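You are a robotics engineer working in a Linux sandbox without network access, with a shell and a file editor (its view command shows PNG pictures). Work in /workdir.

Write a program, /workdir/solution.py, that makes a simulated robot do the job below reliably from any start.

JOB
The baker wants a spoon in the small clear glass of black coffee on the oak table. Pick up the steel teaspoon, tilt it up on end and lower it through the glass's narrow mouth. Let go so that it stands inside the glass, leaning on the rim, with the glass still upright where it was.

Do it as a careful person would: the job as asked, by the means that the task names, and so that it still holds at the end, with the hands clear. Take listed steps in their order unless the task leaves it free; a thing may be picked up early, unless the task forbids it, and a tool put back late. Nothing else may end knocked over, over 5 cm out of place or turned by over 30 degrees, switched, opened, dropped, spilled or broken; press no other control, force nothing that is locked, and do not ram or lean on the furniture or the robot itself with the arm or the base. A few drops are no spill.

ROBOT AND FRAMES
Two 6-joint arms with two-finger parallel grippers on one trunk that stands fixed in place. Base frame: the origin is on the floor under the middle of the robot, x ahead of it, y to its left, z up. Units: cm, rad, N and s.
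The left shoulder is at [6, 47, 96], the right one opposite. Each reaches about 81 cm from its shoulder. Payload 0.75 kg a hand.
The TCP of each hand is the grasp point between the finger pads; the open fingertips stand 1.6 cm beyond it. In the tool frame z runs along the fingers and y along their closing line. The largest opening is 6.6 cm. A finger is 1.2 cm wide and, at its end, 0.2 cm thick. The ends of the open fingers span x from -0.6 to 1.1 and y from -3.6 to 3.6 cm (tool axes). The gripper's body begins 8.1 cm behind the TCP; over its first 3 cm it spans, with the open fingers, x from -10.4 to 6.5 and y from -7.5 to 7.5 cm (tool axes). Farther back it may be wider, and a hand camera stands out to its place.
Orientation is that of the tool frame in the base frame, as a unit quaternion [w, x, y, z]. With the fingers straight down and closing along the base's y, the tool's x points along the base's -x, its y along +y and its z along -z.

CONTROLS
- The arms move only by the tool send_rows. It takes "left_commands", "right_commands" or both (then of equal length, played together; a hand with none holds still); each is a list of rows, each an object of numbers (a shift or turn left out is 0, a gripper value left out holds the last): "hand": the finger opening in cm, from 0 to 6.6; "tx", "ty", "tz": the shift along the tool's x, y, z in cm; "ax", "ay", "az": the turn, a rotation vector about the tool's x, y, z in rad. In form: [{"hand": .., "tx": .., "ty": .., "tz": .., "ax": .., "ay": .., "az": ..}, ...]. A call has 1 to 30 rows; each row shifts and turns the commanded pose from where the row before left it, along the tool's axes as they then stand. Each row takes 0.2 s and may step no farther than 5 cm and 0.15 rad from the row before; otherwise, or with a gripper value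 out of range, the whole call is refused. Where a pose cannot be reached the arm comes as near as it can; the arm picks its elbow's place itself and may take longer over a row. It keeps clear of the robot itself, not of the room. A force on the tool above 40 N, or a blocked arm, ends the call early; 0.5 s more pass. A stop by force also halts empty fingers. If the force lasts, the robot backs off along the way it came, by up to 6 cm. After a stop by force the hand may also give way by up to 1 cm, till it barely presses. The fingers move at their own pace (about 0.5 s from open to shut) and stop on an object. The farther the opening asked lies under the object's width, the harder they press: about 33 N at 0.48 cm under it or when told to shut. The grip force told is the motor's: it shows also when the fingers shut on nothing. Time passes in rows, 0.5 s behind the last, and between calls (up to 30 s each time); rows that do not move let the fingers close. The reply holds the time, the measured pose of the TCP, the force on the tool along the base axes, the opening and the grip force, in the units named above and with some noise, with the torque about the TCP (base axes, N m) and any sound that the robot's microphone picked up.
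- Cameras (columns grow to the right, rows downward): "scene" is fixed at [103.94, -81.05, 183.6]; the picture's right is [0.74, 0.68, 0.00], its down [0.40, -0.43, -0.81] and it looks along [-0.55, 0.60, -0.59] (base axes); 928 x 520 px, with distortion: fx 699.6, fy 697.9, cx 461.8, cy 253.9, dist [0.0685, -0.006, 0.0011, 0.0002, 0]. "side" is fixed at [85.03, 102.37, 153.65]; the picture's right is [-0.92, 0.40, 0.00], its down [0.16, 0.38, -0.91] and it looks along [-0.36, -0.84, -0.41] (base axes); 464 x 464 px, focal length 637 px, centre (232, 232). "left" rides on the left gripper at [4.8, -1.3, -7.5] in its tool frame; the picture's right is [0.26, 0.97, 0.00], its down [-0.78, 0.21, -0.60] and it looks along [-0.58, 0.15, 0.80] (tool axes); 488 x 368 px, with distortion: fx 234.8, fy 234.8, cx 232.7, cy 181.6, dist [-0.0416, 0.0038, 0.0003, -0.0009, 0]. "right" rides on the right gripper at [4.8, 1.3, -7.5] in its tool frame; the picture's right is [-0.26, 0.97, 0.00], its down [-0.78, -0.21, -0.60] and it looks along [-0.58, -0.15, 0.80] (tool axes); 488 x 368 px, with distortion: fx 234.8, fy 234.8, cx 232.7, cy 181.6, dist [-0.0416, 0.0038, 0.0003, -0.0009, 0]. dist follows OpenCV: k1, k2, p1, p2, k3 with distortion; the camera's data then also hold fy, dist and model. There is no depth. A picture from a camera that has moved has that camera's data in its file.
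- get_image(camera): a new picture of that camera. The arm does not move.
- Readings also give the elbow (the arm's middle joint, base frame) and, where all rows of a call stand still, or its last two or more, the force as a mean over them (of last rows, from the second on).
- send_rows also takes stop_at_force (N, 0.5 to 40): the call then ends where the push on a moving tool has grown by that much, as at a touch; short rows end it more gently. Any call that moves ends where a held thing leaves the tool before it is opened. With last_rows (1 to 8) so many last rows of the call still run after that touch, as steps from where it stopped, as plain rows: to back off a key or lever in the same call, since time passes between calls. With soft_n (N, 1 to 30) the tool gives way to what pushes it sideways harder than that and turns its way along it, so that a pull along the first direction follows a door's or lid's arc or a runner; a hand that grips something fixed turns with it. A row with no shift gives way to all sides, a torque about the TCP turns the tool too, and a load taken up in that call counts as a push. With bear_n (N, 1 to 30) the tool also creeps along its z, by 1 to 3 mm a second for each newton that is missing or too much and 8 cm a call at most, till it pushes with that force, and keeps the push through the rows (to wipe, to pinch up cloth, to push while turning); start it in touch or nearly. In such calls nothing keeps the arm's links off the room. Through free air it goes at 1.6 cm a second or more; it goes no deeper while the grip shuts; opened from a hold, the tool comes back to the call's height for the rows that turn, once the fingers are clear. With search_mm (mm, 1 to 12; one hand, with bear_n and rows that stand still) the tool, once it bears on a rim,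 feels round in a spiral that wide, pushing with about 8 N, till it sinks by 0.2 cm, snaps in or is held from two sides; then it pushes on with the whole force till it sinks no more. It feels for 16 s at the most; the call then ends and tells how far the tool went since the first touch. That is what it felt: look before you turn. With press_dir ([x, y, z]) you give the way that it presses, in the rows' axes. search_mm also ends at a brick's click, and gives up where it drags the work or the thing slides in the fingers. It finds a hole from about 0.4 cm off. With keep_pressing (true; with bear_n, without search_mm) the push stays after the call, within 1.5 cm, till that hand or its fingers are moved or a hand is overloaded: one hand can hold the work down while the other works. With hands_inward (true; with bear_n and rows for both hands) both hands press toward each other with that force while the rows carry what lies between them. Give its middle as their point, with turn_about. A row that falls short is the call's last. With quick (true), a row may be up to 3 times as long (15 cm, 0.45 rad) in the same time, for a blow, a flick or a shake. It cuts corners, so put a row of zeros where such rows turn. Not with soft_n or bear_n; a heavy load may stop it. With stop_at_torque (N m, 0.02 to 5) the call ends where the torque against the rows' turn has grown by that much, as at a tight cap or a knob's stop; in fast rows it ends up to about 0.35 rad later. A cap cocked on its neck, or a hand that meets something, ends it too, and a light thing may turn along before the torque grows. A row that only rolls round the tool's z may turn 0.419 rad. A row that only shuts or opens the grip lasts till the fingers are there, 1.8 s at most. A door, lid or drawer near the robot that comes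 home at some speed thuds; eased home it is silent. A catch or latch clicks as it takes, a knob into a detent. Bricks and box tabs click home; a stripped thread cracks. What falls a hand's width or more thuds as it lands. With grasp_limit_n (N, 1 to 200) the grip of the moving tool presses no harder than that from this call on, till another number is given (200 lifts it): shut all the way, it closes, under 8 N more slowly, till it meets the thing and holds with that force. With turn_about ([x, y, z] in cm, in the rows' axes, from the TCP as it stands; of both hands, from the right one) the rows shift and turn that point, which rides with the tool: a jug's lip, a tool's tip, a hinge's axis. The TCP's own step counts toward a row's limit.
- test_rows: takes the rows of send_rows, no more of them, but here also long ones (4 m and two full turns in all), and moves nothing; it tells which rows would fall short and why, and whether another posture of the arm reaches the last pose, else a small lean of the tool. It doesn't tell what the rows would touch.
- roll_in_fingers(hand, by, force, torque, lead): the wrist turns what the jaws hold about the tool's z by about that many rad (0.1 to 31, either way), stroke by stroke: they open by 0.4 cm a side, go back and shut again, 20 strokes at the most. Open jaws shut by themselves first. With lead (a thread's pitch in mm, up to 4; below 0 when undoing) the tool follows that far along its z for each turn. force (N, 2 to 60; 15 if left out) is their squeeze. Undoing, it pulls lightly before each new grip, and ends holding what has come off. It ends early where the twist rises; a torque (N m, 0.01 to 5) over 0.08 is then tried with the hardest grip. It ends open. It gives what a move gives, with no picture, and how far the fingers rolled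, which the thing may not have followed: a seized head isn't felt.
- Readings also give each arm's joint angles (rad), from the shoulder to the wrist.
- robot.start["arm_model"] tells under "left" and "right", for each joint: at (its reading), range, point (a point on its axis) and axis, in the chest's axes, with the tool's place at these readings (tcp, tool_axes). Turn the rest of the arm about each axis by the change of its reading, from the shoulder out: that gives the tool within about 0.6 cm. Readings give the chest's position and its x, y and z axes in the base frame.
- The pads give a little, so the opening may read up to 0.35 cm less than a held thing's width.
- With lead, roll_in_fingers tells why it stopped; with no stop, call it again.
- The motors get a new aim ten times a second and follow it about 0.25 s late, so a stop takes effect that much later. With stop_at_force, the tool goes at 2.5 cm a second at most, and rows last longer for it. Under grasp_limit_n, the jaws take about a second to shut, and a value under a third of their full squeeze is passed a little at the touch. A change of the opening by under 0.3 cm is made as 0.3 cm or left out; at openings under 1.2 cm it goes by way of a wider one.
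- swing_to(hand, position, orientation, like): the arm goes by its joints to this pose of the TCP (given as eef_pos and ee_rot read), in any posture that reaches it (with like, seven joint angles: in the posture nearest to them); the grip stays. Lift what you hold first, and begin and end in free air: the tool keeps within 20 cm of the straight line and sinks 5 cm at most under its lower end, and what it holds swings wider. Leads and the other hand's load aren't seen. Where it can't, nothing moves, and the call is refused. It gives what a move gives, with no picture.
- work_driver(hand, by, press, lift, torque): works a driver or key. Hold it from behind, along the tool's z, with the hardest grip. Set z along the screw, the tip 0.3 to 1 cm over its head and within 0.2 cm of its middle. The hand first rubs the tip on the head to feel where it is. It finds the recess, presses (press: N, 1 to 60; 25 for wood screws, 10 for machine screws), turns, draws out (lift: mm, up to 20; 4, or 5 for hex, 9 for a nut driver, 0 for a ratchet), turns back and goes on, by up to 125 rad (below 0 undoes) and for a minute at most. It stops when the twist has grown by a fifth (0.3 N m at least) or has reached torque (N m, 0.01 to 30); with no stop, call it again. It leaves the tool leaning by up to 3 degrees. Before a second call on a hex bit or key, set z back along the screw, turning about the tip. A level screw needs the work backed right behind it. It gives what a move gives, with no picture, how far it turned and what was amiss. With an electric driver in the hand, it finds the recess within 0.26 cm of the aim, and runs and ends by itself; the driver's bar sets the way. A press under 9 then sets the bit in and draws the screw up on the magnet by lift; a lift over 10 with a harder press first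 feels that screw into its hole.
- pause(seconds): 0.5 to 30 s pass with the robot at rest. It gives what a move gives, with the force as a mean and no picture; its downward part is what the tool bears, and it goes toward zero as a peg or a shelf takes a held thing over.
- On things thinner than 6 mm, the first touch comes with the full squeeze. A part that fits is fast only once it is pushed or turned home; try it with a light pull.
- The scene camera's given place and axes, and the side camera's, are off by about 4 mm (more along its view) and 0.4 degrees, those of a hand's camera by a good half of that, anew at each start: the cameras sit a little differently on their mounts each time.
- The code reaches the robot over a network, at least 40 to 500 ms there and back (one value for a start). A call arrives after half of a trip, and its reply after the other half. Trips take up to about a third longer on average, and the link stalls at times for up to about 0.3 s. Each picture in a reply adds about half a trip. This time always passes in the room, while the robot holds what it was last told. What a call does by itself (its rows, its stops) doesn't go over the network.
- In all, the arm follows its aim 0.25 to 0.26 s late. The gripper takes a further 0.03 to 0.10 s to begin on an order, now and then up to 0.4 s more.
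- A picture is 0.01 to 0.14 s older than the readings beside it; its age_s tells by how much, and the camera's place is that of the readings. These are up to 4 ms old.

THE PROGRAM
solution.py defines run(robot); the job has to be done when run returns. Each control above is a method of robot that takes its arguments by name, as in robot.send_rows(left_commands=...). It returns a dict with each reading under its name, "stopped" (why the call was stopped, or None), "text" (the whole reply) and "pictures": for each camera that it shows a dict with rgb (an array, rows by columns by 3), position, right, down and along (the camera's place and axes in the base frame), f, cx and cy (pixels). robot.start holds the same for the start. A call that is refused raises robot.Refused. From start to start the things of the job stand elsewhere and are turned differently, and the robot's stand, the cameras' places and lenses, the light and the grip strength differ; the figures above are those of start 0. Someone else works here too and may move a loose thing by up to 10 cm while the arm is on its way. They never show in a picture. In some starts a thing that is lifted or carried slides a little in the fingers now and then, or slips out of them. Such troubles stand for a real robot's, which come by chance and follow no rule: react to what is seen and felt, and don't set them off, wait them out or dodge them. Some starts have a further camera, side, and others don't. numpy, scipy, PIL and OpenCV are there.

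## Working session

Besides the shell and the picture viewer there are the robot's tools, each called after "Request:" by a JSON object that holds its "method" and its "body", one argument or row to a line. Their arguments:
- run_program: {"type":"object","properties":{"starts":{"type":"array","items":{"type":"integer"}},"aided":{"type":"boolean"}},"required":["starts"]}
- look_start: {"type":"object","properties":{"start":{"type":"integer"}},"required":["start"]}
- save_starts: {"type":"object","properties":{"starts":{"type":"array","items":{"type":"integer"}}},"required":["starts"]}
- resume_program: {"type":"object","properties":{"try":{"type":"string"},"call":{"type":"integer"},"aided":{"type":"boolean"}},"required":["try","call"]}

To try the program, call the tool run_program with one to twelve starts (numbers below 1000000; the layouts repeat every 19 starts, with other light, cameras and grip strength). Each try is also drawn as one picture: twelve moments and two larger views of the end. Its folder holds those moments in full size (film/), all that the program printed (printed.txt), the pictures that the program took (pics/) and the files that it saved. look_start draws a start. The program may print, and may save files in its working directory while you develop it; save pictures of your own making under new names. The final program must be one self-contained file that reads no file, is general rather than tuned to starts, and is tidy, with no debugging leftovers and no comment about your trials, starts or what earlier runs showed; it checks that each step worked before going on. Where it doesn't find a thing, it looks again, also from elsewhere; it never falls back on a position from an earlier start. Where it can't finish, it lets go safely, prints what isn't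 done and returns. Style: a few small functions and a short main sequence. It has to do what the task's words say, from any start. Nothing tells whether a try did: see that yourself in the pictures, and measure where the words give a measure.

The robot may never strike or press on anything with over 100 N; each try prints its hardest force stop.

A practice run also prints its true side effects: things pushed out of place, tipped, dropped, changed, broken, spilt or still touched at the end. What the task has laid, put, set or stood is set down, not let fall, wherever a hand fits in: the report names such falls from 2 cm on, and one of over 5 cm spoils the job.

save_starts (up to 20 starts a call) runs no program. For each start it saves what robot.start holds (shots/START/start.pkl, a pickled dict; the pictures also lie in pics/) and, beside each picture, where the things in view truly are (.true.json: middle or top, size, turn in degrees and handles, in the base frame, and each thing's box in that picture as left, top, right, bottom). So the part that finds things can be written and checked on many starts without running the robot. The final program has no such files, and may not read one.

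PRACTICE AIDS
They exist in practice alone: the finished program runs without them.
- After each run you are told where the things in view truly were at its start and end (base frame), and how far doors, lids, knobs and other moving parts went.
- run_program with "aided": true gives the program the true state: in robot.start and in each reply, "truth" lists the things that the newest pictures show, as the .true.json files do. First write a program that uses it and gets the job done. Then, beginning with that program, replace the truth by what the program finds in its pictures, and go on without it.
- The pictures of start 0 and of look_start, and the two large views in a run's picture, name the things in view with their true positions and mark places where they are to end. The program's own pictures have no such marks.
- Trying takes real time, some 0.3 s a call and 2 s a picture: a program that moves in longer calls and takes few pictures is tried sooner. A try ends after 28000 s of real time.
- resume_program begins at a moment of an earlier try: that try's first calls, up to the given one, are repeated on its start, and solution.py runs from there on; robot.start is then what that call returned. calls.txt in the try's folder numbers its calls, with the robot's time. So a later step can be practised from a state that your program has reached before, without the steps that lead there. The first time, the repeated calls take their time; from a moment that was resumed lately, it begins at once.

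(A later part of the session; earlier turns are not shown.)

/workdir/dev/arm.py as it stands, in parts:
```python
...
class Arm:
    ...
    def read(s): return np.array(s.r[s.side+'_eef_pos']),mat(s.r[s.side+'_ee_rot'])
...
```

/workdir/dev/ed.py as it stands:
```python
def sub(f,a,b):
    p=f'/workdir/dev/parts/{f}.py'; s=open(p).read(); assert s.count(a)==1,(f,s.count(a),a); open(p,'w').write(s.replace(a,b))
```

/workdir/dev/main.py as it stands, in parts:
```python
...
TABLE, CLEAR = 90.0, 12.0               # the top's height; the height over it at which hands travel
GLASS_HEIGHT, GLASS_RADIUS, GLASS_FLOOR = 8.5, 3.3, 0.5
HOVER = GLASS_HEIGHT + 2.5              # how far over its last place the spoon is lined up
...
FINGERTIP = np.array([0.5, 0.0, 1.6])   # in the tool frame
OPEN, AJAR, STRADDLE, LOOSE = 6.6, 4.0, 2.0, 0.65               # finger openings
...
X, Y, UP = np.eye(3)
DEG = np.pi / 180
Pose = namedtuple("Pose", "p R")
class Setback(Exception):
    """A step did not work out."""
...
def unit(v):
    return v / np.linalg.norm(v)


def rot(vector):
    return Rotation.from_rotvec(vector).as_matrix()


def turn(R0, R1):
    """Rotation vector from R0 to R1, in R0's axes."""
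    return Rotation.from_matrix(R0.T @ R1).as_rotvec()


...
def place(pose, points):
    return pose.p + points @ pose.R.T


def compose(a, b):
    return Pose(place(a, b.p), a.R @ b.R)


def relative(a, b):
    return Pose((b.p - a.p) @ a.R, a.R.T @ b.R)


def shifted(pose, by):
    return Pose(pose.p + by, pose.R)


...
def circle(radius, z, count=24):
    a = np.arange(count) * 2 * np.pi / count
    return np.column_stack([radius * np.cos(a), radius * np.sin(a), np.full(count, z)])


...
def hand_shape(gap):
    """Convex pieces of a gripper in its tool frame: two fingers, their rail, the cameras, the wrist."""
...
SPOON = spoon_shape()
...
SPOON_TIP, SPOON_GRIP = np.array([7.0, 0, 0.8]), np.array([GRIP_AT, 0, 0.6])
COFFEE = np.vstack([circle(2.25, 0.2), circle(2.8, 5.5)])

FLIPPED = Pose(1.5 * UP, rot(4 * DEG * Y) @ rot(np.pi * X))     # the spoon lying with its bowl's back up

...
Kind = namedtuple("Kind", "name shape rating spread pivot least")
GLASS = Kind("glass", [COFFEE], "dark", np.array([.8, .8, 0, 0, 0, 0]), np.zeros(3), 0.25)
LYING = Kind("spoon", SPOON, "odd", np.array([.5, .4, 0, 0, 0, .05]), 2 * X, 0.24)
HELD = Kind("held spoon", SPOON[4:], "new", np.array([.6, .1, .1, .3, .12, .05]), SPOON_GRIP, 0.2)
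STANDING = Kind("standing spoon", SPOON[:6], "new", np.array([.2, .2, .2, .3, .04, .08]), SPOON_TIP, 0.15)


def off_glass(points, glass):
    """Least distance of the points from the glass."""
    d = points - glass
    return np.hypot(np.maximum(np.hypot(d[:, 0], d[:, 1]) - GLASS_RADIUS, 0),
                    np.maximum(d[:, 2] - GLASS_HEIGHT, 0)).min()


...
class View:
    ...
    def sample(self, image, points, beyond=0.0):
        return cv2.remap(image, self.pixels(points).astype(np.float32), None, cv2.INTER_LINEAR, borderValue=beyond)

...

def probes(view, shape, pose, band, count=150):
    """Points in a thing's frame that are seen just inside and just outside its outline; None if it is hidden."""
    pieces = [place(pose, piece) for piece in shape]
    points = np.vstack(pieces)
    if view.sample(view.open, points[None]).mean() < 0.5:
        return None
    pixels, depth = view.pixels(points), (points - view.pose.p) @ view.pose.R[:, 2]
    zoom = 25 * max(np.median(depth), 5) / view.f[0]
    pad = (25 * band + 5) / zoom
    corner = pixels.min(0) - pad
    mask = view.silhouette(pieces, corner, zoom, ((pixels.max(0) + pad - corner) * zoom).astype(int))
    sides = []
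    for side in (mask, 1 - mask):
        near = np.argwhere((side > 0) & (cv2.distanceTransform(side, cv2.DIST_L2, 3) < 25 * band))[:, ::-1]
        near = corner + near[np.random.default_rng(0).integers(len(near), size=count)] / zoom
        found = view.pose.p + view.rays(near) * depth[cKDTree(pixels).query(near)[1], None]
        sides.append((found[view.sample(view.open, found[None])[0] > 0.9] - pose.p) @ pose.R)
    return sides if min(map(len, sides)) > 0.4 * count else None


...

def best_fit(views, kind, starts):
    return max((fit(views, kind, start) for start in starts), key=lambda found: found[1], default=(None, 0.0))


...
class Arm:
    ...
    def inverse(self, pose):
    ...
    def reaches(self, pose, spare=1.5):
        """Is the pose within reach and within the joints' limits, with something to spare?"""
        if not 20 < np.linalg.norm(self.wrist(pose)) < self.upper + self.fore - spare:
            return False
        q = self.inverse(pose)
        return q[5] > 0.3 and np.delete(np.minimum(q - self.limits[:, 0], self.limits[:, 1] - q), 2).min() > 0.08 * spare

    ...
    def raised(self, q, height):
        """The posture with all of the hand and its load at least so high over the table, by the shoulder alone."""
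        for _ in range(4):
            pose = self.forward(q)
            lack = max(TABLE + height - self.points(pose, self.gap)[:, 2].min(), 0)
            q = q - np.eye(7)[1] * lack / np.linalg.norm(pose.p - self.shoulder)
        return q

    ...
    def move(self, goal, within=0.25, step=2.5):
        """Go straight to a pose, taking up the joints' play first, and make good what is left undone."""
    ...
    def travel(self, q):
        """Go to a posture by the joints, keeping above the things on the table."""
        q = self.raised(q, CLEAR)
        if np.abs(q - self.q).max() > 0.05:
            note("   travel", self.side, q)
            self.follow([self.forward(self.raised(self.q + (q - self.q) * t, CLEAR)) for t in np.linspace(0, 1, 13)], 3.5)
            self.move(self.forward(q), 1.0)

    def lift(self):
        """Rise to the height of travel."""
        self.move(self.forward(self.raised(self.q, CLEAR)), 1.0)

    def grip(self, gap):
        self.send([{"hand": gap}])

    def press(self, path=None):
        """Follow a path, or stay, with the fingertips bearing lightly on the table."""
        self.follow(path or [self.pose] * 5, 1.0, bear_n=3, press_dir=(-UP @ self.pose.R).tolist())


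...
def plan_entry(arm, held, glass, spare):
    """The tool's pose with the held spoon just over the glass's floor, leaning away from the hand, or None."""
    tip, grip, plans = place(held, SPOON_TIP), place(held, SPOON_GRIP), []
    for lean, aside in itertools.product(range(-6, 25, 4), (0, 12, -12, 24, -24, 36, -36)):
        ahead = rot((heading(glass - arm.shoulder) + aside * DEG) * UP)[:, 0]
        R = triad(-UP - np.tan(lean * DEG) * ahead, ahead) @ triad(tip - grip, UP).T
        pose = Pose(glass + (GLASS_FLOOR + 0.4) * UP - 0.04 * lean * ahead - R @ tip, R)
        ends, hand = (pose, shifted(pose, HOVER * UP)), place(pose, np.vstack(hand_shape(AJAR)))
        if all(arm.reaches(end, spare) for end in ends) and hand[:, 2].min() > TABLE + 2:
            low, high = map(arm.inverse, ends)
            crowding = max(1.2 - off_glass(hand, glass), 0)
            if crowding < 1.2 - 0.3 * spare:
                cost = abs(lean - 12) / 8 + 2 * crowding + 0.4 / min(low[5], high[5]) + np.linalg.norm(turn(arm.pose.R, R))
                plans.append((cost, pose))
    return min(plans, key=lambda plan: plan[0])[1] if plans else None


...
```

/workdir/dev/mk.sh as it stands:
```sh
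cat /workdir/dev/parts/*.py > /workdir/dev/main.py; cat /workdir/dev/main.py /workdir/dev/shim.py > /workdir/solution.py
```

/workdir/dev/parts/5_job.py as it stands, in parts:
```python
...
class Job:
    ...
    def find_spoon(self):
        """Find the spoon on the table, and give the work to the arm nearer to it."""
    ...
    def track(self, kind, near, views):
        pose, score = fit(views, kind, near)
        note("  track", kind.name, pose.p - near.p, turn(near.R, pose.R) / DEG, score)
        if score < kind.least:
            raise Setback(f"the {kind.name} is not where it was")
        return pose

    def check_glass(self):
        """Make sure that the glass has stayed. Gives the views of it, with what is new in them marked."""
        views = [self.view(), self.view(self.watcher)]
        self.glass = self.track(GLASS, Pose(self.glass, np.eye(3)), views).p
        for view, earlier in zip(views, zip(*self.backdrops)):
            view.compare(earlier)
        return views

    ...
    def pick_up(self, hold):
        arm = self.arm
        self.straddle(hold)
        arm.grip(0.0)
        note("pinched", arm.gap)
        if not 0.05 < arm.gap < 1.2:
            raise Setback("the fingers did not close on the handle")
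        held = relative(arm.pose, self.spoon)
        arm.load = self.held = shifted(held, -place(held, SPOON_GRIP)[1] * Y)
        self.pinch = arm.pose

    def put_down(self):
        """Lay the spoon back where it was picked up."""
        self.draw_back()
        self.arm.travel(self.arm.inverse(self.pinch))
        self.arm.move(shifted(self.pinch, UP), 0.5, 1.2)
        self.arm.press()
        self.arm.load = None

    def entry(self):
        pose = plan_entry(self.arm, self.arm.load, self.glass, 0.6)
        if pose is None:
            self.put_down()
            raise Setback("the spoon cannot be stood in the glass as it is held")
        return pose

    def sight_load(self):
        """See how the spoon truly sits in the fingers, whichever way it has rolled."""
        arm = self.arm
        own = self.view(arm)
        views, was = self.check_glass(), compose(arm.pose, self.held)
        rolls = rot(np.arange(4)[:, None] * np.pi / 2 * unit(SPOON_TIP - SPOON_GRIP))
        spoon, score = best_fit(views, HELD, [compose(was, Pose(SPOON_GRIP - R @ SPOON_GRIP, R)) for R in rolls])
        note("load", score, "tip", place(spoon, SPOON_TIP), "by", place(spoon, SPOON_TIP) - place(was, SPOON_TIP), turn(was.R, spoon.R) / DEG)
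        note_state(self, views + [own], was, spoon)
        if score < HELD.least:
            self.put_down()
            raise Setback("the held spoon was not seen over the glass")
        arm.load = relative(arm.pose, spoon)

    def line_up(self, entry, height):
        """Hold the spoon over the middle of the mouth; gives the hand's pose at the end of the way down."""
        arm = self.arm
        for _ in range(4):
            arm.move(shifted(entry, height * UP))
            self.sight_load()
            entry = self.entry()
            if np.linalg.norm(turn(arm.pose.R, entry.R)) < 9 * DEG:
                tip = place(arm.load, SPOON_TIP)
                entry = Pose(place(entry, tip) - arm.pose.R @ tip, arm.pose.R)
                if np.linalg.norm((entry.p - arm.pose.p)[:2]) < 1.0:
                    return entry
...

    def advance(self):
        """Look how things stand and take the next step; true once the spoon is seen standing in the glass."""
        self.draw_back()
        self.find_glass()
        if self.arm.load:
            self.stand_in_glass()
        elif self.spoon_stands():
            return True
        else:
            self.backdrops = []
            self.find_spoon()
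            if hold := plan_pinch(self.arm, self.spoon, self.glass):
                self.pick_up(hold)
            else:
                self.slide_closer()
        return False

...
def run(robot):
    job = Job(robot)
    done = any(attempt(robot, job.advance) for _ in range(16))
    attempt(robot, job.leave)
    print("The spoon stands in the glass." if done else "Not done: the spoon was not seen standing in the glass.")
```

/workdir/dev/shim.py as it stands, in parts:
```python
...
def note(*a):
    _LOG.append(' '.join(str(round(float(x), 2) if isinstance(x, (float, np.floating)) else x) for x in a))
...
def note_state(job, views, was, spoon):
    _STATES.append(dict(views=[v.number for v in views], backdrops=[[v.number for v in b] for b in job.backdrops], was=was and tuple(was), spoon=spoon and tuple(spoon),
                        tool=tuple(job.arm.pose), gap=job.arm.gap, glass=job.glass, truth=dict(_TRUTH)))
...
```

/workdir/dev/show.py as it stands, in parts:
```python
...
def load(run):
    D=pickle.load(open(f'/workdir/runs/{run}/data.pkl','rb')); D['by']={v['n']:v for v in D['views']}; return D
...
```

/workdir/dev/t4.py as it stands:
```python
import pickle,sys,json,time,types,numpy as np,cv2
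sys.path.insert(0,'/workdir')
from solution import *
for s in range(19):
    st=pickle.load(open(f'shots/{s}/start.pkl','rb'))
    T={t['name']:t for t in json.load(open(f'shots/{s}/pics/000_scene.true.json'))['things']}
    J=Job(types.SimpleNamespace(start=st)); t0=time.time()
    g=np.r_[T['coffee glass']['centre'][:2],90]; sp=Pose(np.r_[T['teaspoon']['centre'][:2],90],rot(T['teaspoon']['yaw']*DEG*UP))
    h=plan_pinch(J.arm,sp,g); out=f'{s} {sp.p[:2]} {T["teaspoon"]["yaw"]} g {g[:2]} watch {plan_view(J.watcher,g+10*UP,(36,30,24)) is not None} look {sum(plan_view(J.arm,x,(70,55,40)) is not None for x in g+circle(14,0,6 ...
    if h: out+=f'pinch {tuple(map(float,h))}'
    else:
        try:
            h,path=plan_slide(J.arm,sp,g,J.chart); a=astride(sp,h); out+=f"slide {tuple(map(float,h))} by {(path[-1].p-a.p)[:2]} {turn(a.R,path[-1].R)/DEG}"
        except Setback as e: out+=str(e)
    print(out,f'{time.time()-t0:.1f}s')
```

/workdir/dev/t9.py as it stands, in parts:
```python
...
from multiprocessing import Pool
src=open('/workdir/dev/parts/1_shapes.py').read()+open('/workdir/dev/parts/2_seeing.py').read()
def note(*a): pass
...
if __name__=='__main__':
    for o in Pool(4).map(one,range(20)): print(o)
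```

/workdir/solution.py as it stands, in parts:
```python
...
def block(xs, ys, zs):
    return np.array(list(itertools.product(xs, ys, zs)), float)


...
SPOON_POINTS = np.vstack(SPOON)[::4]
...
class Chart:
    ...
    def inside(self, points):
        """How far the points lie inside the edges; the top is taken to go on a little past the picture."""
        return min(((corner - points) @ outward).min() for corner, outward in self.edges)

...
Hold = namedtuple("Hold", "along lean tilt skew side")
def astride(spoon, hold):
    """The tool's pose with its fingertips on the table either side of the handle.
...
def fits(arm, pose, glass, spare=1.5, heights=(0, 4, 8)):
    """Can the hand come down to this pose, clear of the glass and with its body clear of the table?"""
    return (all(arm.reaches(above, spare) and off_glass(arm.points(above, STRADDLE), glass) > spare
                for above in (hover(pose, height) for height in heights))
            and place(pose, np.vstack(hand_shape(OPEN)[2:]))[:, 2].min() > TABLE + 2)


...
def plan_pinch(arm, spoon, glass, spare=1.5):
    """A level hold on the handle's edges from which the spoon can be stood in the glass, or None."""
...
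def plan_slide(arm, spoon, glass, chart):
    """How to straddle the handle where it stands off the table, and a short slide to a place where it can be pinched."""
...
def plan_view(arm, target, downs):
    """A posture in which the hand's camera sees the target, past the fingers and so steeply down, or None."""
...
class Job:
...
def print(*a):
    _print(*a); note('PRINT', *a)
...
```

```bash
cd /workdir; cat > /tmp/e.py <<'EOF'
import sys; sys.path.insert(0,'dev')
from ed import sub
sub('1_shapes','''HELD = Kind("held spoon", SPOON[4:], "new", np.array([.6, .1, .1, .3, .12, .05]), SPOON_GRIP, 0.2)
STANDING = Kind("standing spoon", SPOON[:6], "new", np.array([.2, .2, .2, .3, .04, .08]), SPOON_TIP, 0.15)
''','''HELD = Kind("held spoon", SPOON, "new", np.array([.7, .5, .5, .3, .1, .1]), SPOON_GRIP, 0.25)
''')
sub('1_shapes','''COFFEE = np.vstack([circle(2.25, 0.2), circle(2.8, 5.5)])

''','''COFFEE = np.vstack([circle(2.25, 0.2), circle(2.8, 5.5)])
COFFEE_TOP = np.vstack([circle(2.2 * np.sqrt(share), 5.5, 90) for share in np.linspace(0.02, 1, 25)])
''')
sub('2_seeing','def probes(view, shape, pose, band, count=150):','def probes(view, shape, pose, band, count=300):')
sub('2_seeing','''def best_fit(''','''def streak(view, glass):
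    """How much lighter than the rest the lightest part of the coffee's surface is, on a log scale."""
    light = np.log(view.sample(view.rgb[..., 1].copy(), glass + COFFEE_TOP[None]) + 8)
    return np.percentile(light, 98) - np.median(light)


def best_fit(''')
sub('4_planning','''        pose = Pose(glass + (GLASS_FLOOR + 0.4) * UP - 0.04 * lean * ahead - R @ tip, R)
        ends, hand = (pose, shifted(pose, HOVER * UP)), place(pose, np.vstack(hand_shape(AJAR)))
        if all(arm.reaches(end, spare) for end in ends) and hand[:, 2].min() > TABLE + 2:
            low, high = map(arm.inverse, ends)
            crowding = max(1.2 - off_glass(hand, glass), 0)
            if crowding < 1.2 - 0.3 * spare:
                cost = abs(lean - 12) / 8 + 2 * crowding + 0.4 / min(low[5], high[5]) + np.linalg.norm(turn(arm.pose.R, R))
                plans.append((cost, pose))
''','''        pose = Pose(glass + (GLASS_FLOOR + 0.5) * UP - 0.04 * lean * ahead - R @ tip, R)
        hand = place(pose, np.vstack(hand_shape(AJAR)))
        crowding = max(1.2 - off_glass(hand, glass), 0)
        ends = shifted(pose, crowding * UP), shifted(pose, HOVER * UP)
        if crowding < 1.2 - 0.3 * spare and hand[:, 2].min() > TABLE + 2 and all(arm.reaches(end, spare) for end in ends):
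            bend = min(arm.inverse(end)[5] for end in ends)
            plans.append((abs(lean - 12) / 8 + 3 * crowding + 0.4 / bend + np.linalg.norm(turn(arm.pose.R, R)), ends[0]))
''')
s=open('dev/parts/5_job.py').read()
a=s.index('    def put_down(self):'); b=s.index('    def advance(self):')
s=s[:a]+'''    def put_down(self):
        """Lay the spoon back where it was picked up."""
        self.draw_back()
        self.arm.travel(self.arm.inverse(self.pinch))
        self.view(self.arm)
        self.arm.move(shifted(self.pinch, UP), 0.5, 1.2)
        self.arm.press()
        self.arm.load = None

    def entry(self):
        pose = plan_entry(self.arm, self.arm.load, self.glass, 0.6)
        if pose is None:
            self.put_down()
            raise Setback("the spoon cannot be stood in the glass as it is held")
        return pose

    def sight_load(self):
        """See where the spoon truly is, however it has swung or rolled in the fingers, and so where the fingers are."""
        arm = self.arm
        views, was = self.check_glass(), compose(arm.pose, self.held)
        turns = [rot(swing * Y) @ rot(roll * unit(SPOON_TIP - SPOON_GRIP))
                 for swing in (0, 0.35, -0.35) for roll in np.arange(4) * np.pi / 2]
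        spoon, score = best_fit(views, HELD, [compose(was, Pose(SPOON_GRIP - R @ SPOON_GRIP, R)) for R in turns])
        note("load", score, "grip by", place(spoon, SPOON_GRIP) - place(was, SPOON_GRIP), "tip by", place(spoon, SPOON_TIP) - place(was, SPOON_TIP), turn(was.R, spoon.R) / DEG)
        note_state(self, views, was, spoon)
        if score < HELD.least:
            self.put_down()
            raise Setback("the held spoon was not seen over the glass")
        arm.offset = arm.offset + place(spoon, SPOON_GRIP) - place(was, SPOON_GRIP)
        arm.load = relative(arm.pose, spoon)

    def line_up(self, entry, height):
        """Hold the spoon over the middle of the mouth; gives the hand's pose at the end of the way down."""
        arm = self.arm
        for _ in range(4):
            arm.move(shifted(entry, height * UP))
            self.sight_load()
            entry, tip = self.entry(), place(arm.load, SPOON_TIP)
            amiss = place(entry, tip) - place(arm.pose, tip)
            if np.hypot(*amiss[:2]) < 0.9 and np.linalg.norm(turn(arm.pose.R, entry.R)) < 9 * DEG:
                return entry
        raise Setback("the spoon did not line up with the glass")

    def stand_in_glass(self):
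        arm = self.arm
        self.backdrops = [self.check_glass()]
        arm.travel(arm.raised(arm.inverse(shifted(self.entry(), HOVER * UP)), HOVER + 7))
        self.view(arm)
        self.backdrops.append(self.check_glass())
        entry = self.line_up(self.entry(), HOVER)
        entry = self.line_up(entry, GLASS_HEIGHT + 0.7)
        note("entry", entry.p, "tip z", place(compose(entry, arm.load), SPOON_TIP)[2], "room", off_glass(place(entry, np.vstack(hand_shape(AJAR))), self.glass))
        for height in (6.0, 3.0, 1.0, 0.0):
            arm.move(shifted(entry, height * UP), 0.35, 1.2)
        self.check_glass()
        arm.load = None
        arm.grip(AJAR)

    def spoon_stands(self):
        """With the hand away: does the glass stand, and a handle rise out of the coffee?"""
        self.arm.travel(self.arm.home)
        view = self.view(self.watcher)
        glass = self.track(GLASS, Pose(self.glass, np.eye(3)), [view]).p
        note("streak", streak(view, glass))
        return streak(view, glass) > 0.55

    def draw_back(self):
        """Take the hand up to the height of travel; over the glass, straight up past a handle standing in it."""
        arm = self.arm
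        if not arm.load and arm.gap < STRADDLE - 0.3:
            arm.grip(STRADDLE)
        above = arm.pose.p - self.glass
        if np.hypot(*above[:2]) < 6 and GLASS_HEIGHT < above[2] < 20:
            arm.move(shifted(arm.pose, (21 - above[2]) * UP), 1.0)
        arm.lift()
        if not arm.load and arm.gap < OPEN - 0.3:
            arm.grip(OPEN)

'''+s[b:]
open('dev/parts/5_job.py','w').write(s)
sub('5_job','''        elif self.spoon_stands():
            return True
        else:
            self.backdrops = []
            self.find_spoon()
''','''        elif self.backdrops and self.spoon_stands():
            return True
        else:
            self.find_spoon()
            self.backdrops = []
''')
sub('5_job','''        self.pinch = arm.pose
''','''        self.pinch = arm.pose
        arm.lift()
''')
sub('5_job','range(16))','range(20))')
EOF
python /tmp/e.py; sh dev/mk.sh; python dev/t4.py | cut -c1-140
```

```text
0 [63.4 13.6] 57.0 g [48.9 -2.6] watch True look 6 slide (1.0, 15.0, -25.0, 0.0, -1.0) by [-1.66  1.59] [ 1.66 -5.01 63.05] 0.2s
1 [57.7 18.1] 70.0 g [58.8 -0.6] watch True look 5 slide (1.0, 0.0, -10.0, 0.0, 1.0) by [ 0.89 -1.3 ] [-2.76 -5.63 60.47] 0.1s
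2 [63.3 13.9] 129.0 g [61.2  2.2] watch True look 5 slide (1.0, -20.0, -15.0, 0.0, 1.0) by [-5.3   5.59] [-27.07  -3.93  85.86] 1.0s
3 [58.1 23.5] 159.0 g [60.4 -1.1] watch True look 4 slide (1.0, -5.0, 0.0, 0.0, -1.0) by [0.99 0.08] [  5.24   3.02 119.91] 0.2s
4 [59.3 17.2] 23.0 g [56.9 -4.9] watch True look 5 pinch (-2.8, 22.0, 0.0, 0.0, 1.0) 0.0s
5 [53.2 30.2] -134.0 g [54.1 -3. ] watch True look 6 pinch (-2.8, 12.0, 0.0, 0.0, 1.0) 0.0s
6 [56.3 22.1] -30.0 g [49.4  1.7] watch True look 6 pinch (-2.8, 12.0, 0.0, 0.0, 1.0) 0.0s
7 [62.4 20.2] -59.0 g [56.4 -0.1] watch True look 6 pinch (-2.8, 17.0, 0.0, 0.0, 1.0) 0.0s
8 [57.6 12.7] 134.0 g [44.9  0.5] watch True look 6 slide (1.0, -15.0, 0.0, 0.0, 1.0) by [-1.6   5.68] [-11.77 -11.77  89.44] 0.9s
9 [61.6 15.1] -31.0 g [54.   2.8] watch True look 6 pinch (-2.8, 17.0, 0.0, 0.0, 1.0) 0.0s
10 [55.7 19.7] 85.0 g [57.1  0.4] watch True look 6 slide (1.0, 0.0, -5.0, 0.0, 1.0) by [ 1.06 -1.02] [ 1.76 -8.26 60.16] 0.1s
11 [55.7 23.2] -37.0 g [57.5  4.2] watch True look 6 pinch (-2.8, 12.0, 0.0, 0.0, 1.0) 0.0s
12 [59.6 16.5] -146.0 g [49.9 -0.9] watch True look 6 slide (1.0, 0.0, 15.0, 0.0, 1.0) by [-0.47  1.69] [  0.9  -13.82 -61.28] 0.3s
13 [59.3 21. ] 161.0 g [49.4  6.5] watch True look 6 slide (1.0, -15.0, 5.0, 0.0, -1.0) by [-1.13 -0.62] [  -6.17   11.09 -120.05] 0.4s
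14 [50.2  9.9] -141.0 g [55.1 -6. ] watch True look 5 slide (1.0, 0.0, 10.0, 0.0, 1.0) by [ 7.77 -3.44] [ -31.24  -11.4  -115.71] 0.2s
15 [62.8 20.2] -47.0 g [47.3  4.2] watch True look 6 pinch (-2.8, 17.0, 0.0, 0.0, 1.0) 0.0s
16 [47.6 20.2] -32.0 g [62.3  6.2] watch True look 6 pinch (-2.8, 12.0, 0.0, 0.0, 1.0) 0.0s
17 [59.  23.2] 110.0 g [56.5 -1.2] watch True look 5 slide (1.0, -5.0, -5.0, 0.0, 1.0) by [ 1.77 -1.1 ] [ 1.57 -9.42 90.12] 0.1s
18 [53.8 14.1] 51.0 g [61.9  7.3] watch True look 6 slide (1.0, 0.0, -10.0, 0.0, -1.0) by [0.37 1.62] [ 9.77 -2.62 29.92] 0.1s
```

```bash
cd /workdir; cat > dev/t15.py <<'EOF'
import pickle,sys,json,time,types,numpy as np,cv2
sys.path.insert(0,'/workdir')
from solution import *
mode=sys.argv[1]; rng=np.random.default_rng(int(sys.argv[2])); n=bad=0; worst=0
for s in range(19):
    st=pickle.load(open(f'shots/{s}/start.pkl','rb'))
    T={t['name']:t for t in json.load(open(f'shots/{s}/pics/000_scene.true.json'))['things']}
    J=Job(types.SimpleNamespace(start=st))
    g0=np.r_[T['coffee glass']['centre'][:2],90]; p0=np.r_[T['teaspoon']['centre'][:2],90]; k=0
    while k<int(sys.argv[3]):
        a=rng.uniform(0,7); d=np.array([np.cos(a),np.sin(a),0]); g=g0; yaw=T['teaspoon']['yaw']
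        if mode=='move': p=p0+d*rng.uniform(5,10); yaw+=rng.uniform(-15,15)
        if mode=='drop': p=g0+d*rng.uniform(4,12); yaw=rng.uniform(-180,180)
        if mode=='glass': p=p0; g=g0+d*rng.uniform(5,10)
        sp=Pose(p,rot(yaw*DEG*UP)); pts=place(sp,SPOON_POINTS)
        if J.chart.inside(pts)<1 or off_glass(pts,g)<0.0+1e-6 or J.chart.inside(g)<4: continue
        k+=1; n+=1; t0=time.time()
        arm=J.watcher if np.linalg.norm(p-J.watcher.shoulder)<np.linalg.norm(p-J.arm.shoulder)-3 else J.arm
        other=J.arm if arm is J.watcher else J.watcher
        def can(arm):
            if plan_pinch(arm,sp,g): return True
            try: plan_slide(arm,sp,g,J.chart); return True
            except Setback: return False
        w=plan_view(other,g+10*UP,(36,30,24)) is not None
        if not can(arm) or not w:
            bad+=1; print(s,arm.side,p[:2],round(yaw),'g',g[:2],'gap %.1f'%off_glass(pts,g),'dist %.0f'%np.linalg.norm(p-arm.shoulder),'watch',w,'other can',can(other),'%.1fs'%(time.time()-t0))
        else: worst=max(worst,time.time()-t0)
print(mode,bad,'of',n,'worst time',worst)
EOF
(timeout 560 python dev/t15.py move 0 6 > /tmp/m.txt &  timeout 560 python dev/t15.py glass 0 5 > /tmp/g.txt; wait); cat /tmp/m.txt /tmp/g.txt
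```

```text
0 left [72.41 14.65] 69 g [48.9 -2.6] gap 20.2 dist 74 watch True other can False 0.2s
0 left [72.17 15.95] 42 g [48.9 -2.6] gap 19.5 dist 73 watch True other can False 0.2s
14 left [58.12  9.86] -155 g [55.1 -6. ] gap 9.1 dist 64 watch True other can False 2.9s
14 left [54.02  3.8 ] -138 g [55.1 -6. ] gap 3.4 dist 65 watch True other can True 4.2s
move 4 of 114 worst time 2.8588156700134277
```

```bash
cd /workdir; (timeout 1500 python -u dev/t15.py glass 0 4 > /tmp/g.txt 2>&1 &) ; cat > /tmp/t.py <<'EOF'
import pickle,sys,json,time,types,numpy as np,cv2
sys.path.insert(0,'/workdir')
from solution import *
st=pickle.load(open(f'shots/14/start.pkl','rb'))
J=Job(types.SimpleNamespace(start=st)); arm=J.arm; chart=J.chart; glass=np.array([55.1,-6,90])
print(arm.limits, [(c[:2],o[:2]) for c,o in chart.edges])
for p,yaw in (([58.12,9.86],-155),([54.02,3.8],-138)):
    spoon=Pose(np.r_[p,90],rot(yaw*DEG*UP))
    angles, steps = np.arange(-45, 46, 5), np.arange(-24, 25, 2)
    holds = (Hold(1, lean, tilt, 0, side) for lean, tilt, side in itertools.product(angles, angles, (1, -1)))
    holds = sorted(holds, key=lambda hold: hold.lean ** 2 + 2 * hold.tilt ** 2 - 100 * hold.side)
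    holds=[h for h in holds if fits(arm, astride(spoon, h), glass)]
    print(len(holds),[tuple(map(int,h)) for h in holds[:8]])
    G=[]
    for dx,dy,spin in block(steps, steps, np.arange(-180, 180, 30)):
        goal = Pose(spoon.p + (dx, dy, 0), rot(spin * DEG * UP) @ spoon.R)
        points = place(goal, block((-7, 0, 7), (0,), (0,)))
        if chart.inside(points) > 2.2 and off_glass(points, glass) > 4.4 and plan_pinch(arm, goal, glass, 2.2): G.append((dx,dy,spin))
    G=np.array(G); print(len(G)); 
    for s in np.unique(G[:,2]) if len(G) else (): print(s,[tuple(map(int,g[:2])) for g in G[G[:,2]==s]][:12])
EOF
python /tmp/t.py; grep -h -B1 -A3 "not where" runs/0*/log.txt | grep TRUTH | head; grep -h -B3 "spoon is not where" runs/0*/log.txt | grep "TRUTH"
```

```text
[[-3.05  3.05]
 [-1.82  1.22]
 [ 0.    0.  ]
 [ 0.03  3.11]
 [-3.05  3.05]
 [-1.83  2.2 ]
 [-3.05  3.05]] [(array([ 72.6 , -41.55]), array([ 1.  , -0.01])), (array([61.4, 34.6]), array([0., 1.])), (array([58.2, 22.6]), array([-0.71,  0.71])), (array([16.33, -5.62]), array([-0.99,  0.15])), (array([ 27.6, -11.4]), array([-0.71, -0.7 ])), (array([ 57.4, -53.4]), array([ 0., -1.]))]
106 [(1, -10, 15, 0, 1), (1, -20, 10, 0, 1), (1, -15, 15, 0, 1), (1, -25, 10, 0, 1), (1, -5, 20, 0, 1), (1, -20, 15, 0, 1), (1, -15, 15, 0, -1), (1, -10, 20, 0, 1)]
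52
-180.0 [(-8, -2), (-6, 0), (-4, 2), (-2, 4), (0, 6), (2, 8), (4, 10)]
60.0 [(-20, -18), (-18, -18), (-18, -16), (-16, -16), (-16, -14), (-14, -14), (-14, -12), (-12, -12), (-12, -10)]
90.0 [(-22, -22), (-20, -20), (-18, -20), (-18, -18), (-16, -18), (-16, -16), (-14, -16), (-14, -14), (-12, -16), (-2, -2), (0, -2), (0, 0)]
120.0 [(-16, -18), (-2, -6), (-2, -4), (0, -4), (0, -2), (2, -2), (2, 0), (4, 2), (6, 4)]
150.0 [(-6, -8), (-6, -6), (-4, -6), (-4, -4), (-2, -4), (-2, -2), (0, -2), (0, 0), (2, 0), (2, 2), (4, 4), (6, 6)]
94 [(1, 0, 20, 0, 1), (1, -5, 20, 0, 1), (1, -10, 20, 0, 1), (1, -15, 20, 0, 1), (1, -5, 20, 0, -1), (1, -10, 20, 0, -1), (1, -20, 20, 0, 1), (1, -15, 20, 0, -1)]
57
30.0 [(-16, -10), (-14, -8), (-12, -6), (-10, -4), (-8, -2), (-6, 0)]
60.0 [(-16, -14), (-14, -14), (-14, -12), (-12, -12), (-12, -10), (-10, -10), (-10, -8), (-8, -8), (-8, -6), (4, 6)]
90.0 [(-14, -14), (-12, -12), (-10, -10), (2, 2), (4, 2), (4, 4), (6, 4), (6, 6), (8, 8)]
120.0 [(-2, 0), (0, -2), (0, 0), (0, 2), (2, 0), (2, 2), (2, 4), (4, 2), (4, 4), (4, 6), (6, 6), (6, 8)]
150.0 [(-8, -2), (-6, 0), (-4, 2), (-2, 2), (-2, 4), (0, 4), (0, 6), (2, 6), (2, 8), (4, 8), (4, 10), (6, 10)]
```

```bash
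cd /workdir; cat /tmp/g.txt; pkill -f t15.py; cat > /tmp/e.py <<'EOF'
import sys; sys.path.insert(0,'dev')
from ed import sub
sub('1_shapes','''def shifted(pose, by):
    return Pose(pose.p + by, pose.R)
''','''def shifted(pose, by):
    return Pose(pose.p + by, pose.R)


def between(a, b, t):
    return Pose(a.p + (b.p - a.p) * t, a.R @ rot(turn(a.R, b.R) * t))
''')
sub('4_planning','''def astride(spoon, hold):''','''def on_tiptoe(point, R):
    """The tool's pose, so turned, with its fingertips on the table either side of a point."""
    p = point - R @ FINGERTIP
    p[2] = TABLE - (np.vstack(hand_shape(LOOSE)[:2]) @ R[2]).min()
    return Pose(p, R)


def astride(spoon, hold):''')
sub('4_planning','''    p = place(spoon, hold.along * X) - R @ FINGERTIP
    p[2] = TABLE - (np.vstack(hand_shape(LOOSE)[:2]) @ R[2]).min()
    return Pose(p, R)
''','''    return on_tiptoe(place(spoon, hold.along * X), R)
''')
sub('4_planning','''    for t in np.linspace(0, 1, 7)[1:]:
        lying = Pose(spoon.p + (goal.p - spoon.p) * t, spoon.R @ rot(turn(spoon.R, goal.R) * t))
        path.append(astride(lying, hold._replace(lean=hold.lean + (lean - hold.lean) * t, tilt=hold.tilt * (1 - t))))
''','''    start, end = astride(spoon, hold), astride(goal, hold._replace(lean=lean, tilt=0))
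    for t in np.linspace(0, 1, 7)[1:]:
        lying = between(spoon, goal, t)
        path.append(on_tiptoe(place(lying, hold.along * X), between(start, end, t).R))
''')
sub('4_planning','''    holds = (Hold(along, lean, tilt, 0, side) for lean, tilt, side in itertools.product(angles, angles, (1, -1)))
    holds = sorted(holds, key=lambda hold: hold.lean ** 2 + 2 * hold.tilt ** 2 - 100 * hold.side)
    holds = list(itertools.islice((hold for hold in holds if fits(arm, astride(spoon, hold), glass)), 8))
    moves = sorted(block(steps, steps, np.arange(-120, 121, 30)), key=lambda m: np.hypot(m[0], m[1]) + abs(m[2]) / 15)
''','''    slants, holds = sorted(block(angles, angles, (0, 25, -25)), key=lambda slant: slant ** 2 @ (1, 2, 3)), []
    for side in (1, -1):
        tried = (Hold(along, *slant, side) for slant in slants)
        holds += itertools.islice((hold for hold in tried if fits(arm, astride(spoon, hold), glass)), 4)
    moves = sorted(block(steps, steps, np.arange(-150, 151, 30)), key=lambda m: np.hypot(m[0], m[1]) + abs(m[2]) / 15)
''')
EOF
python /tmp/e.py; sh dev/mk.sh; python dev/t4.py | cut -c1-150 | grep slide; (timeout 500 python -u dev/t15.py move 0 8 > /tmp/m.txt &  timeout 500 python -u dev/t15.py drop 0 5 > /tmp/d.txt; wait); cat /tmp/m.txt /tmp/d.txt
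```

```text
0 [63.4 13.6] 57.0 g [48.9 -2.6] watch True look 6 slide (1.0, 5.0, -25.0, 0.0, 1.0) by [-1.35  0.44] [-7.15 -3.96 62.66] 0.2s
1 [57.7 18.1] 70.0 g [58.8 -0.6] watch True look 5 slide (1.0, 0.0, -10.0, 0.0, 1.0) by [ 0.89 -1.3 ] [-2.76 -5.63 60.47] 0.1s
2 [63.3 13.9] 129.0 g [61.2  2.2] watch True look 5 slide (1.0, -20.0, -10.0, 0.0, 1.0) by [1.88 0.41] [ 17.25  -7.22 147.83] 0.3s
3 [58.1 23.5] 159.0 g [60.4 -1.1] watch True look 4 slide (1.0, -5.0, 0.0, 0.0, -1.0) by [0.99 0.08] [  5.24   3.02 119.91] 0.2s
8 [57.6 12.7] 134.0 g [44.9  0.5] watch True look 6 slide (1.0, -15.0, 0.0, 0.0, 1.0) by [ 2.09 -1.59] [ 11.86 -13.52 150.69] 0.3s
10 [55.7 19.7] 85.0 g [57.1  0.4] watch True look 6 slide (1.0, -5.0, -5.0, 0.0, -1.0) by [ 0.54 -0.44] [ 7.15  1.91 59.7 ] 0.1s
12 [59.6 16.5] -146.0 g [49.9 -0.9] watch True look 6 slide (1.0, -15.0, 10.0, 0.0, 1.0) by [-0.23  0.05] [  4.4  -30.04 -61.13] 0.1s
13 [59.3 21. ] 161.0 g [49.4  6.5] watch True look 6 slide (1.0, -20.0, -5.0, 0.0, 1.0) by [ 2.17 -1.68] [   5.42  -24.43 -121.41] 0.2s
14 [50.2  9.9] -141.0 g [55.1 -6. ] watch True look 5 slide (1.0, 0.0, 10.0, 0.0, 1.0) by [ 7.77 -3.44] [ -31.24  -11.4  -115.71] 0.2s
17 [59.  23.2] 110.0 g [56.5 -1.2] watch True look 5 slide (1.0, -5.0, -5.0, 0.0, 1.0) by [ 1.77 -1.1 ] [ 1.57 -9.42 90.12] 0.1s
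18 [53.8 14.1] 51.0 g [61.9  7.3] watch True look 6 slide (1.0, 0.0, -10.0, 0.0, -1.0) by [0.37 1.62] [ 9.77 -2.62 29.92] 0.1s
0 left [72.41 14.65] 69 g [48.9 -2.6] gap 20.2 dist 74 watch True other can False 0.4s
0 left [72.17 15.95] 42 g [48.9 -2.6] gap 19.5 dist 73 watch True other can False 0.4s
9 left [60.39  5.61] -44 g [54.   2.8] gap 2.8 dist 69 watch True other can False 0.4s
move 3 of 152 worst time 1.300356149673462
0 left [59.34 -1.39] 149 g [48.9 -2.6] gap 2.6 dist 72 watch True other can False 0.5s
0 right [53.   -3.79] 83 g [48.9 -2.6] gap 0.8 dist 64 watch True other can False 0.5s
1 left [66.72  4.62] 54 g [58.8 -0.6] gap 0.4 dist 74 watch True other can False 0.4s
2 left [67.01  1.9 ] 44 g [61.2  2.2] gap 0.6 dist 76 watch True other can False 0.4s
3 left [67.59  1.6 ] 93 g [60.4 -1.1] gap 3.7 dist 77 watch True other can False 0.4s
3 left [65.18  0.08] 82 g [60.4 -1.1] gap 1.1 dist 76 watch True other can False 0.4s
3 left [71.89  1.33] -175 g [60.4 -1.1] gap 1.6 dist 80 watch True other can False 0.4s
4 right [68.42 -7.69] 165 g [56.9 -4.9] gap 1.6 dist 74 watch True other can False 0.4s
4 right [63.68 -8.84] -96 g [56.9 -4.9] gap 3.5 dist 69 watch True other can False 7.8s
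4 left [66.36 -2.14] 41 g [56.9 -4.9] gap 1.1 dist 78 watch True other can False 0.4s
5 left [63.7   1.79] -156 g [54.1 -3. ] gap 0.5 dist 74 watch True other can False 0.4s
5 right [61.03 -7.9 ] -76 g [54.1 -3. ] gap 1.9 dist 68 watch True other can False 9.0s
5 left [58.85 -1.41] 131 g [54.1 -3. ] gap 0.5 dist 72 watch True other can False 0.4s
6 left [57.43  0.78] -56 g [49.4  1.7] gap 2.5 dist 69 watch True other can False 16.3s
6 left [59.82  0.42] 60 g [49.4  1.7] gap 6.0 dist 71 watch True other can False 0.4s
7 left [62.18 -1.63] -129 g [56.4 -0.1] gap 1.2 dist 75 watch True other can False 0.4s
8 left [48.87  2.75] 133 g [44.9  0.5] gap 0.8 dist 62 watch True other can False 0.6s
9 left [60.39 -0.19] -63 g [54.   2.8] gap 0.7 dist 72 watch True other can True 20.3s
11 left [65.26  5.09] 131 g [57.5  4.2] gap 1.7 dist 73 watch True other can False 0.4s
11 left [54.38  0.62] -39 g [57.5  4.2] gap 1.2 dist 67 watch True other can False 0.5s
13 left [50.46 -0.04] -117 g [49.4  6.5] gap 0.3 dist 65 watch True other can True 27.1s
13 left [55.54  0.68] -100 g [49.4  6.5] gap 3.4 dist 68 watch True other can True 2.7s
14 right [61.83 -5.83] -94 g [55.1 -6. ] gap 3.0 dist 70 watch True other can False 0.5s
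14 left [54.09 -1.53] -174 g [55.1 -6. ] gap 1.0 dist 69 watch True other can False 0.5s
14 left [60.66 -0.8 ] -38 g [55.1 -6. ] gap 4.0 dist 73 watch True other can False 0.5s
15 left [57.34  0.88] -39 g [47.3  4.2] gap 1.3 dist 69 watch True other can True 4.6s
15 left [56.47  0.06] 69 g [47.3  4.2] gap 6.1 dist 69 watch True other can True 0.5s
15 left [50.48  6.69] -64 g [47.3  4.2] gap 0.5 dist 60 watch True other can False 0.6s
16 right [65.84 -5.1 ] 27 g [62.3  6.2] gap 7.3 dist 73 watch True other can False 100.2s
16 left [71.33  5.62] -52 g [62.3  6.2] gap 3.1 dist 78 watch True other can False 0.5s
17 right [51.56 -4.27] 100 g [56.5 -1.2] gap 1.2 dist 63 watch True other can False 0.6s
18 right [64.76 -3.07] 64 g [61.9  7.3] gap 3.0 dist 74 watch True other can False 0.5s
drop 32 of 95 worst time 6.174627780914307
```

```bash
cd /workdir; sed -i 's/if J.chart.inside(pts)<1 or/if (mode!="glass" and J.chart.inside(pts)<1) or/' dev/t15.py; (timeout 1500 python -u dev/t15.py glass 0 3 > /tmp/g.txt 2>&1 &)
```

```text
(no output)
```

Request:
{"method": "run_program", "body": {
  "starts": [17,2,8,12,13,1,20,21,22,23,24,25],
  "aided": true
}}

```text
start 17: the program ran to its end; ended at 168 s after 108 calls; force stops 0; side effects: none; picture: runs/013_start17/film.png
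truly, at the start (base frame, cm): teaspoon middle [59.0, 23.2, 90.7], turned 110.0 degrees; coffee glass middle [56.5, -1.2, 94.3], turned -131.0 degrees
truly, at the end (base frame, cm): teaspoon middle [56.8, -2.6, 96.4], turned 111.0 degrees; coffee glass middle [56.5, -1.2, 94.3], turned -131.0 degrees
truly, parts that move: probe thermometer button slides from 0 (shut) to 4 (open) mm: -0 at the start, -0 to -0 on the way, -0 at the end
Setback: the spoon is not where it was.
The spoon stands in the glass.

start 2: the program ran to its end; ended at 206 s after 146 calls; force stops 0; side effects: none; picture: runs/013_start2/film.png
truly, at the start (base frame, cm): teaspoon middle [63.3, 13.9, 90.7], turned 129.0 degrees; coffee glass middle [61.2, 2.2, 94.3], turned -87.0 degrees
truly, at the end (base frame, cm): teaspoon middle [61.7, 0.8, 96.4], turned 106.0 degrees; coffee glass middle [61.2, 2.2, 94.3], turned -87.0 degrees
truly, parts that move: probe thermometer button slides from 0 (shut) to 4 (open) mm: -0 at the start, -0 to -0 on the way, -0 at the end
Setback: the spoon is not where it was.
Setback: the spoon slipped out of the fingers.
The spoon stands in the glass.

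start 8: the program ran to its end; ended at 254 s after 155 calls; force stops 0; side effects: none; picture: runs/013_start8/film.png
truly, at the start (base frame, cm): teaspoon middle [57.6, 12.7, 90.7], turned 134.0 degrees; coffee glass middle [44.9, 0.5, 94.3], turned 106.0 degrees
truly, at the end (base frame, cm): teaspoon middle [45.7, 1.7, 96.4], turned -129.0 degrees; coffee glass middle [44.9, 0.5, 94.3], turned 106.0 degrees
truly, parts that move: probe thermometer button slides from 0 (shut) to 4 (open) mm: -0 at the start, -0 to -0 on the way, -0 at the end
Setback: the spoon is not where it was.
Setback: the spoon is not where it was.
Setback: the spoon is not where it was.
The spoon stands in the glass.

start 12: the program ran to its end; ended at 305 s after 172 calls; force stops 0; side effects: none; picture: runs/013_start12/film.png
truly, at the start (base frame, cm): teaspoon middle [59.6, 16.5, 90.7], turned -146.0 degrees; coffee glass middle [49.9, -0.9, 94.3], turned 15.0 degrees
truly, at the end (base frame, cm): teaspoon middle [51.3, -1.1, 96.4], turned 169.0 degrees; coffee glass middle [49.9, -0.9, 94.3], turned 15.0 degrees
truly, parts that move: probe thermometer button slides from 0 (shut) to 4 (open) mm: -0 at the start, -0 to -0 on the way, -0 at the end
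Setback: the spoon slipped out of the fingers.
The spoon stands in the glass.

start 13: the program ran to its end; ended at 190 s after 105 calls; force stops 0; side effects: none; picture: runs/013_start13/film.png
truly, at the start (base frame, cm): teaspoon middle [59.3, 21.0, 90.7], turned 161.0 degrees; coffee glass middle [49.4, 6.5, 94.3], turned 128.0 degrees
truly, at the end (base frame, cm): teaspoon middle [50.8, 6.4, 96.4], turned 172.0 degrees; coffee glass middle [49.4, 6.5, 94.3], turned 129.0 degrees
truly, parts that move: probe thermometer button slides from 0 (shut) to 4 (open) mm: -0 at the start, -0 to -0 on the way, -0 at the end
Setback: the spoon is not where it was.
The spoon stands in the glass.

start 1: the program ran to its end; ended at 141 s after 103 calls; force stops 0; side effects: none; picture: runs/013_start1/film.png
truly, at the start (base frame, cm): teaspoon middle [57.7, 18.1, 90.7], turned 70.0 degrees; coffee glass middle [58.8, -0.6, 94.3], turned -58.0 degrees
truly, at the end (base frame, cm): teaspoon middle [59.1, -2.0, 96.5], turned 112.0 degrees; coffee glass middle [58.8, -0.6, 94.3], turned -58.0 degrees
truly, parts that move: probe thermometer button slides from 0 (shut) to 4 (open) mm: -0 at the start, -0 to -0 on the way, -0 at the end
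The spoon stands in the glass.

start 20: the program ran to its end; ended at 146 s after 105 calls; force stops 0; side effects: none; picture: runs/013_start20/film.png
truly, at the start (base frame, cm): teaspoon middle [57.7, 18.1, 90.7], turned 70.0 degrees; coffee glass middle [58.8, -0.6, 94.3], turned -58.0 degrees
truly, at the end (base frame, cm): teaspoon middle [60.0, -2.1, 97.0], turned 155.0 degrees; coffee glass middle [58.8, -0.6, 94.3], turned -58.0 degrees
truly, parts that move: probe thermometer button slides from 0 (shut) to 4 (open) mm: -0 at the start, -0 to -0 on the way, -0 at the end
The spoon stands in the glass.

start 21: the program ran to its end; ended at 210 s after 153 calls; force stops 0; side effects: none; picture: runs/013_start21/film.png
truly, at the start (base frame, cm): teaspoon middle [63.3, 13.9, 90.7], turned 129.0 degrees; coffee glass middle [61.2, 2.2, 94.3], turned -87.0 degrees
truly, at the end (base frame, cm): teaspoon middle [61.9, 0.9, 96.4], turned 124.0 degrees; coffee glass middle [61.2, 2.2, 94.3], turned -87.0 degrees
truly, parts that move: probe thermometer button slides from 0 (shut) to 4 (open) mm: -0 at the start, -0 to -0 on the way, -0 at the end
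Setback: the spoon is not where it was.
Setback: the spoon slipped out of the fingers.
The spoon stands in the glass.

start 22: the program ran to its end; ended at 230 s after 133 calls; force stops 0; side effects: none; picture: runs/013_start22/film.png
truly, at the start (base frame, cm): teaspoon middle [58.1, 23.5, 90.7], turned 159.0 degrees; coffee glass middle [60.4, -1.1, 94.3], turned -77.0 degrees
truly, at the end (base frame, cm): teaspoon middle [61.3, -2.3, 96.4], turned 128.0 degrees; coffee glass middle [60.4, -1.1, 94.3], turned -77.0 degrees
truly, parts that move: probe thermometer button slides from 0 (shut) to 4 (open) mm: -0 at the start, -0 to -0 on the way, -0 at the end
Setback: the spoon is not where it was.
Setback: the spoon slipped out of the fingers.
The spoon stands in the glass.

start 23: the program ran to its end; ended at 177 s after 117 calls; force stops 2, the hardest at 40 N; side effects: none; picture: runs/013_start23/film.png
truly, at the start (base frame, cm): teaspoon middle [59.3, 17.2, 90.7], turned 23.0 degrees; coffee glass middle [56.9, -4.9, 94.3], turned -86.0 degrees
truly, at the end (base frame, cm): teaspoon middle [56.3, -6.3, 96.4], turned 64.0 degrees; coffee glass middle [56.9, -4.9, 94.3], turned -86.0 degrees
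truly, parts that move: probe thermometer button slides from 0 (shut) to 4 (open) mm: -0 at the start, -0 to -0 on the way, -0 at the end
Setback: the spoon is not where it was.
Setback: the left arm was stopped: stopped in row 4 (left hand): the force on the tool passed its limit at 40 N (the readings are from after the stop); the commanded pose is now the measured one.
Setback: the left arm was stopped: stopped in row 5 (left hand): the force on the tool passed its limit at 40 N (the readings are from after the stop); the commanded pose is now the measured one.
The spoon stands in the glass.

start 24: the program ran to its end; ended at 115 s after 77 calls; force stops 0; side effects: none; picture: runs/013_start24/film.png
truly, at the start (base frame, cm): teaspoon middle [53.2, 30.2, 90.7], turned -134.0 degrees; coffee glass middle [54.1, -3.0, 94.3], turned 67.0 degrees
truly, at the end (base frame, cm): teaspoon middle [54.3, -4.5, 96.4], turned 103.0 degrees; coffee glass middle [54.1, -3.0, 94.3], turned 67.0 degrees
truly, parts that move: probe thermometer button slides from 0 (shut) to 4 (open) mm: -0 at the start, -0 to -0 on the way, -0 at the end
Setback: the spoon is not where it was.
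The spoon stands in the glass.

start 25: the program ran to its end; ended at 112 s after 77 calls; force stops 0; side effects: none; picture: runs/013_start25/film.png
truly, at the start (base frame, cm): teaspoon middle [56.3, 22.1, 90.7], turned -30.0 degrees; coffee glass middle [49.4, 1.7, 94.3], turned 97.0 degrees
truly, at the end (base frame, cm): teaspoon middle [49.6, 0.3, 96.4], turned 104.0 degrees; coffee glass middle [49.4, 1.7, 94.3], turned 97.0 degrees
truly, parts that move: probe thermometer button slides from 0 (shut) to 4 (open) mm: -0 at the start, -0 to -0 on the way, -0 at the end
Setback: the spoon is not where it was.
The spoon stands in the glass.
```

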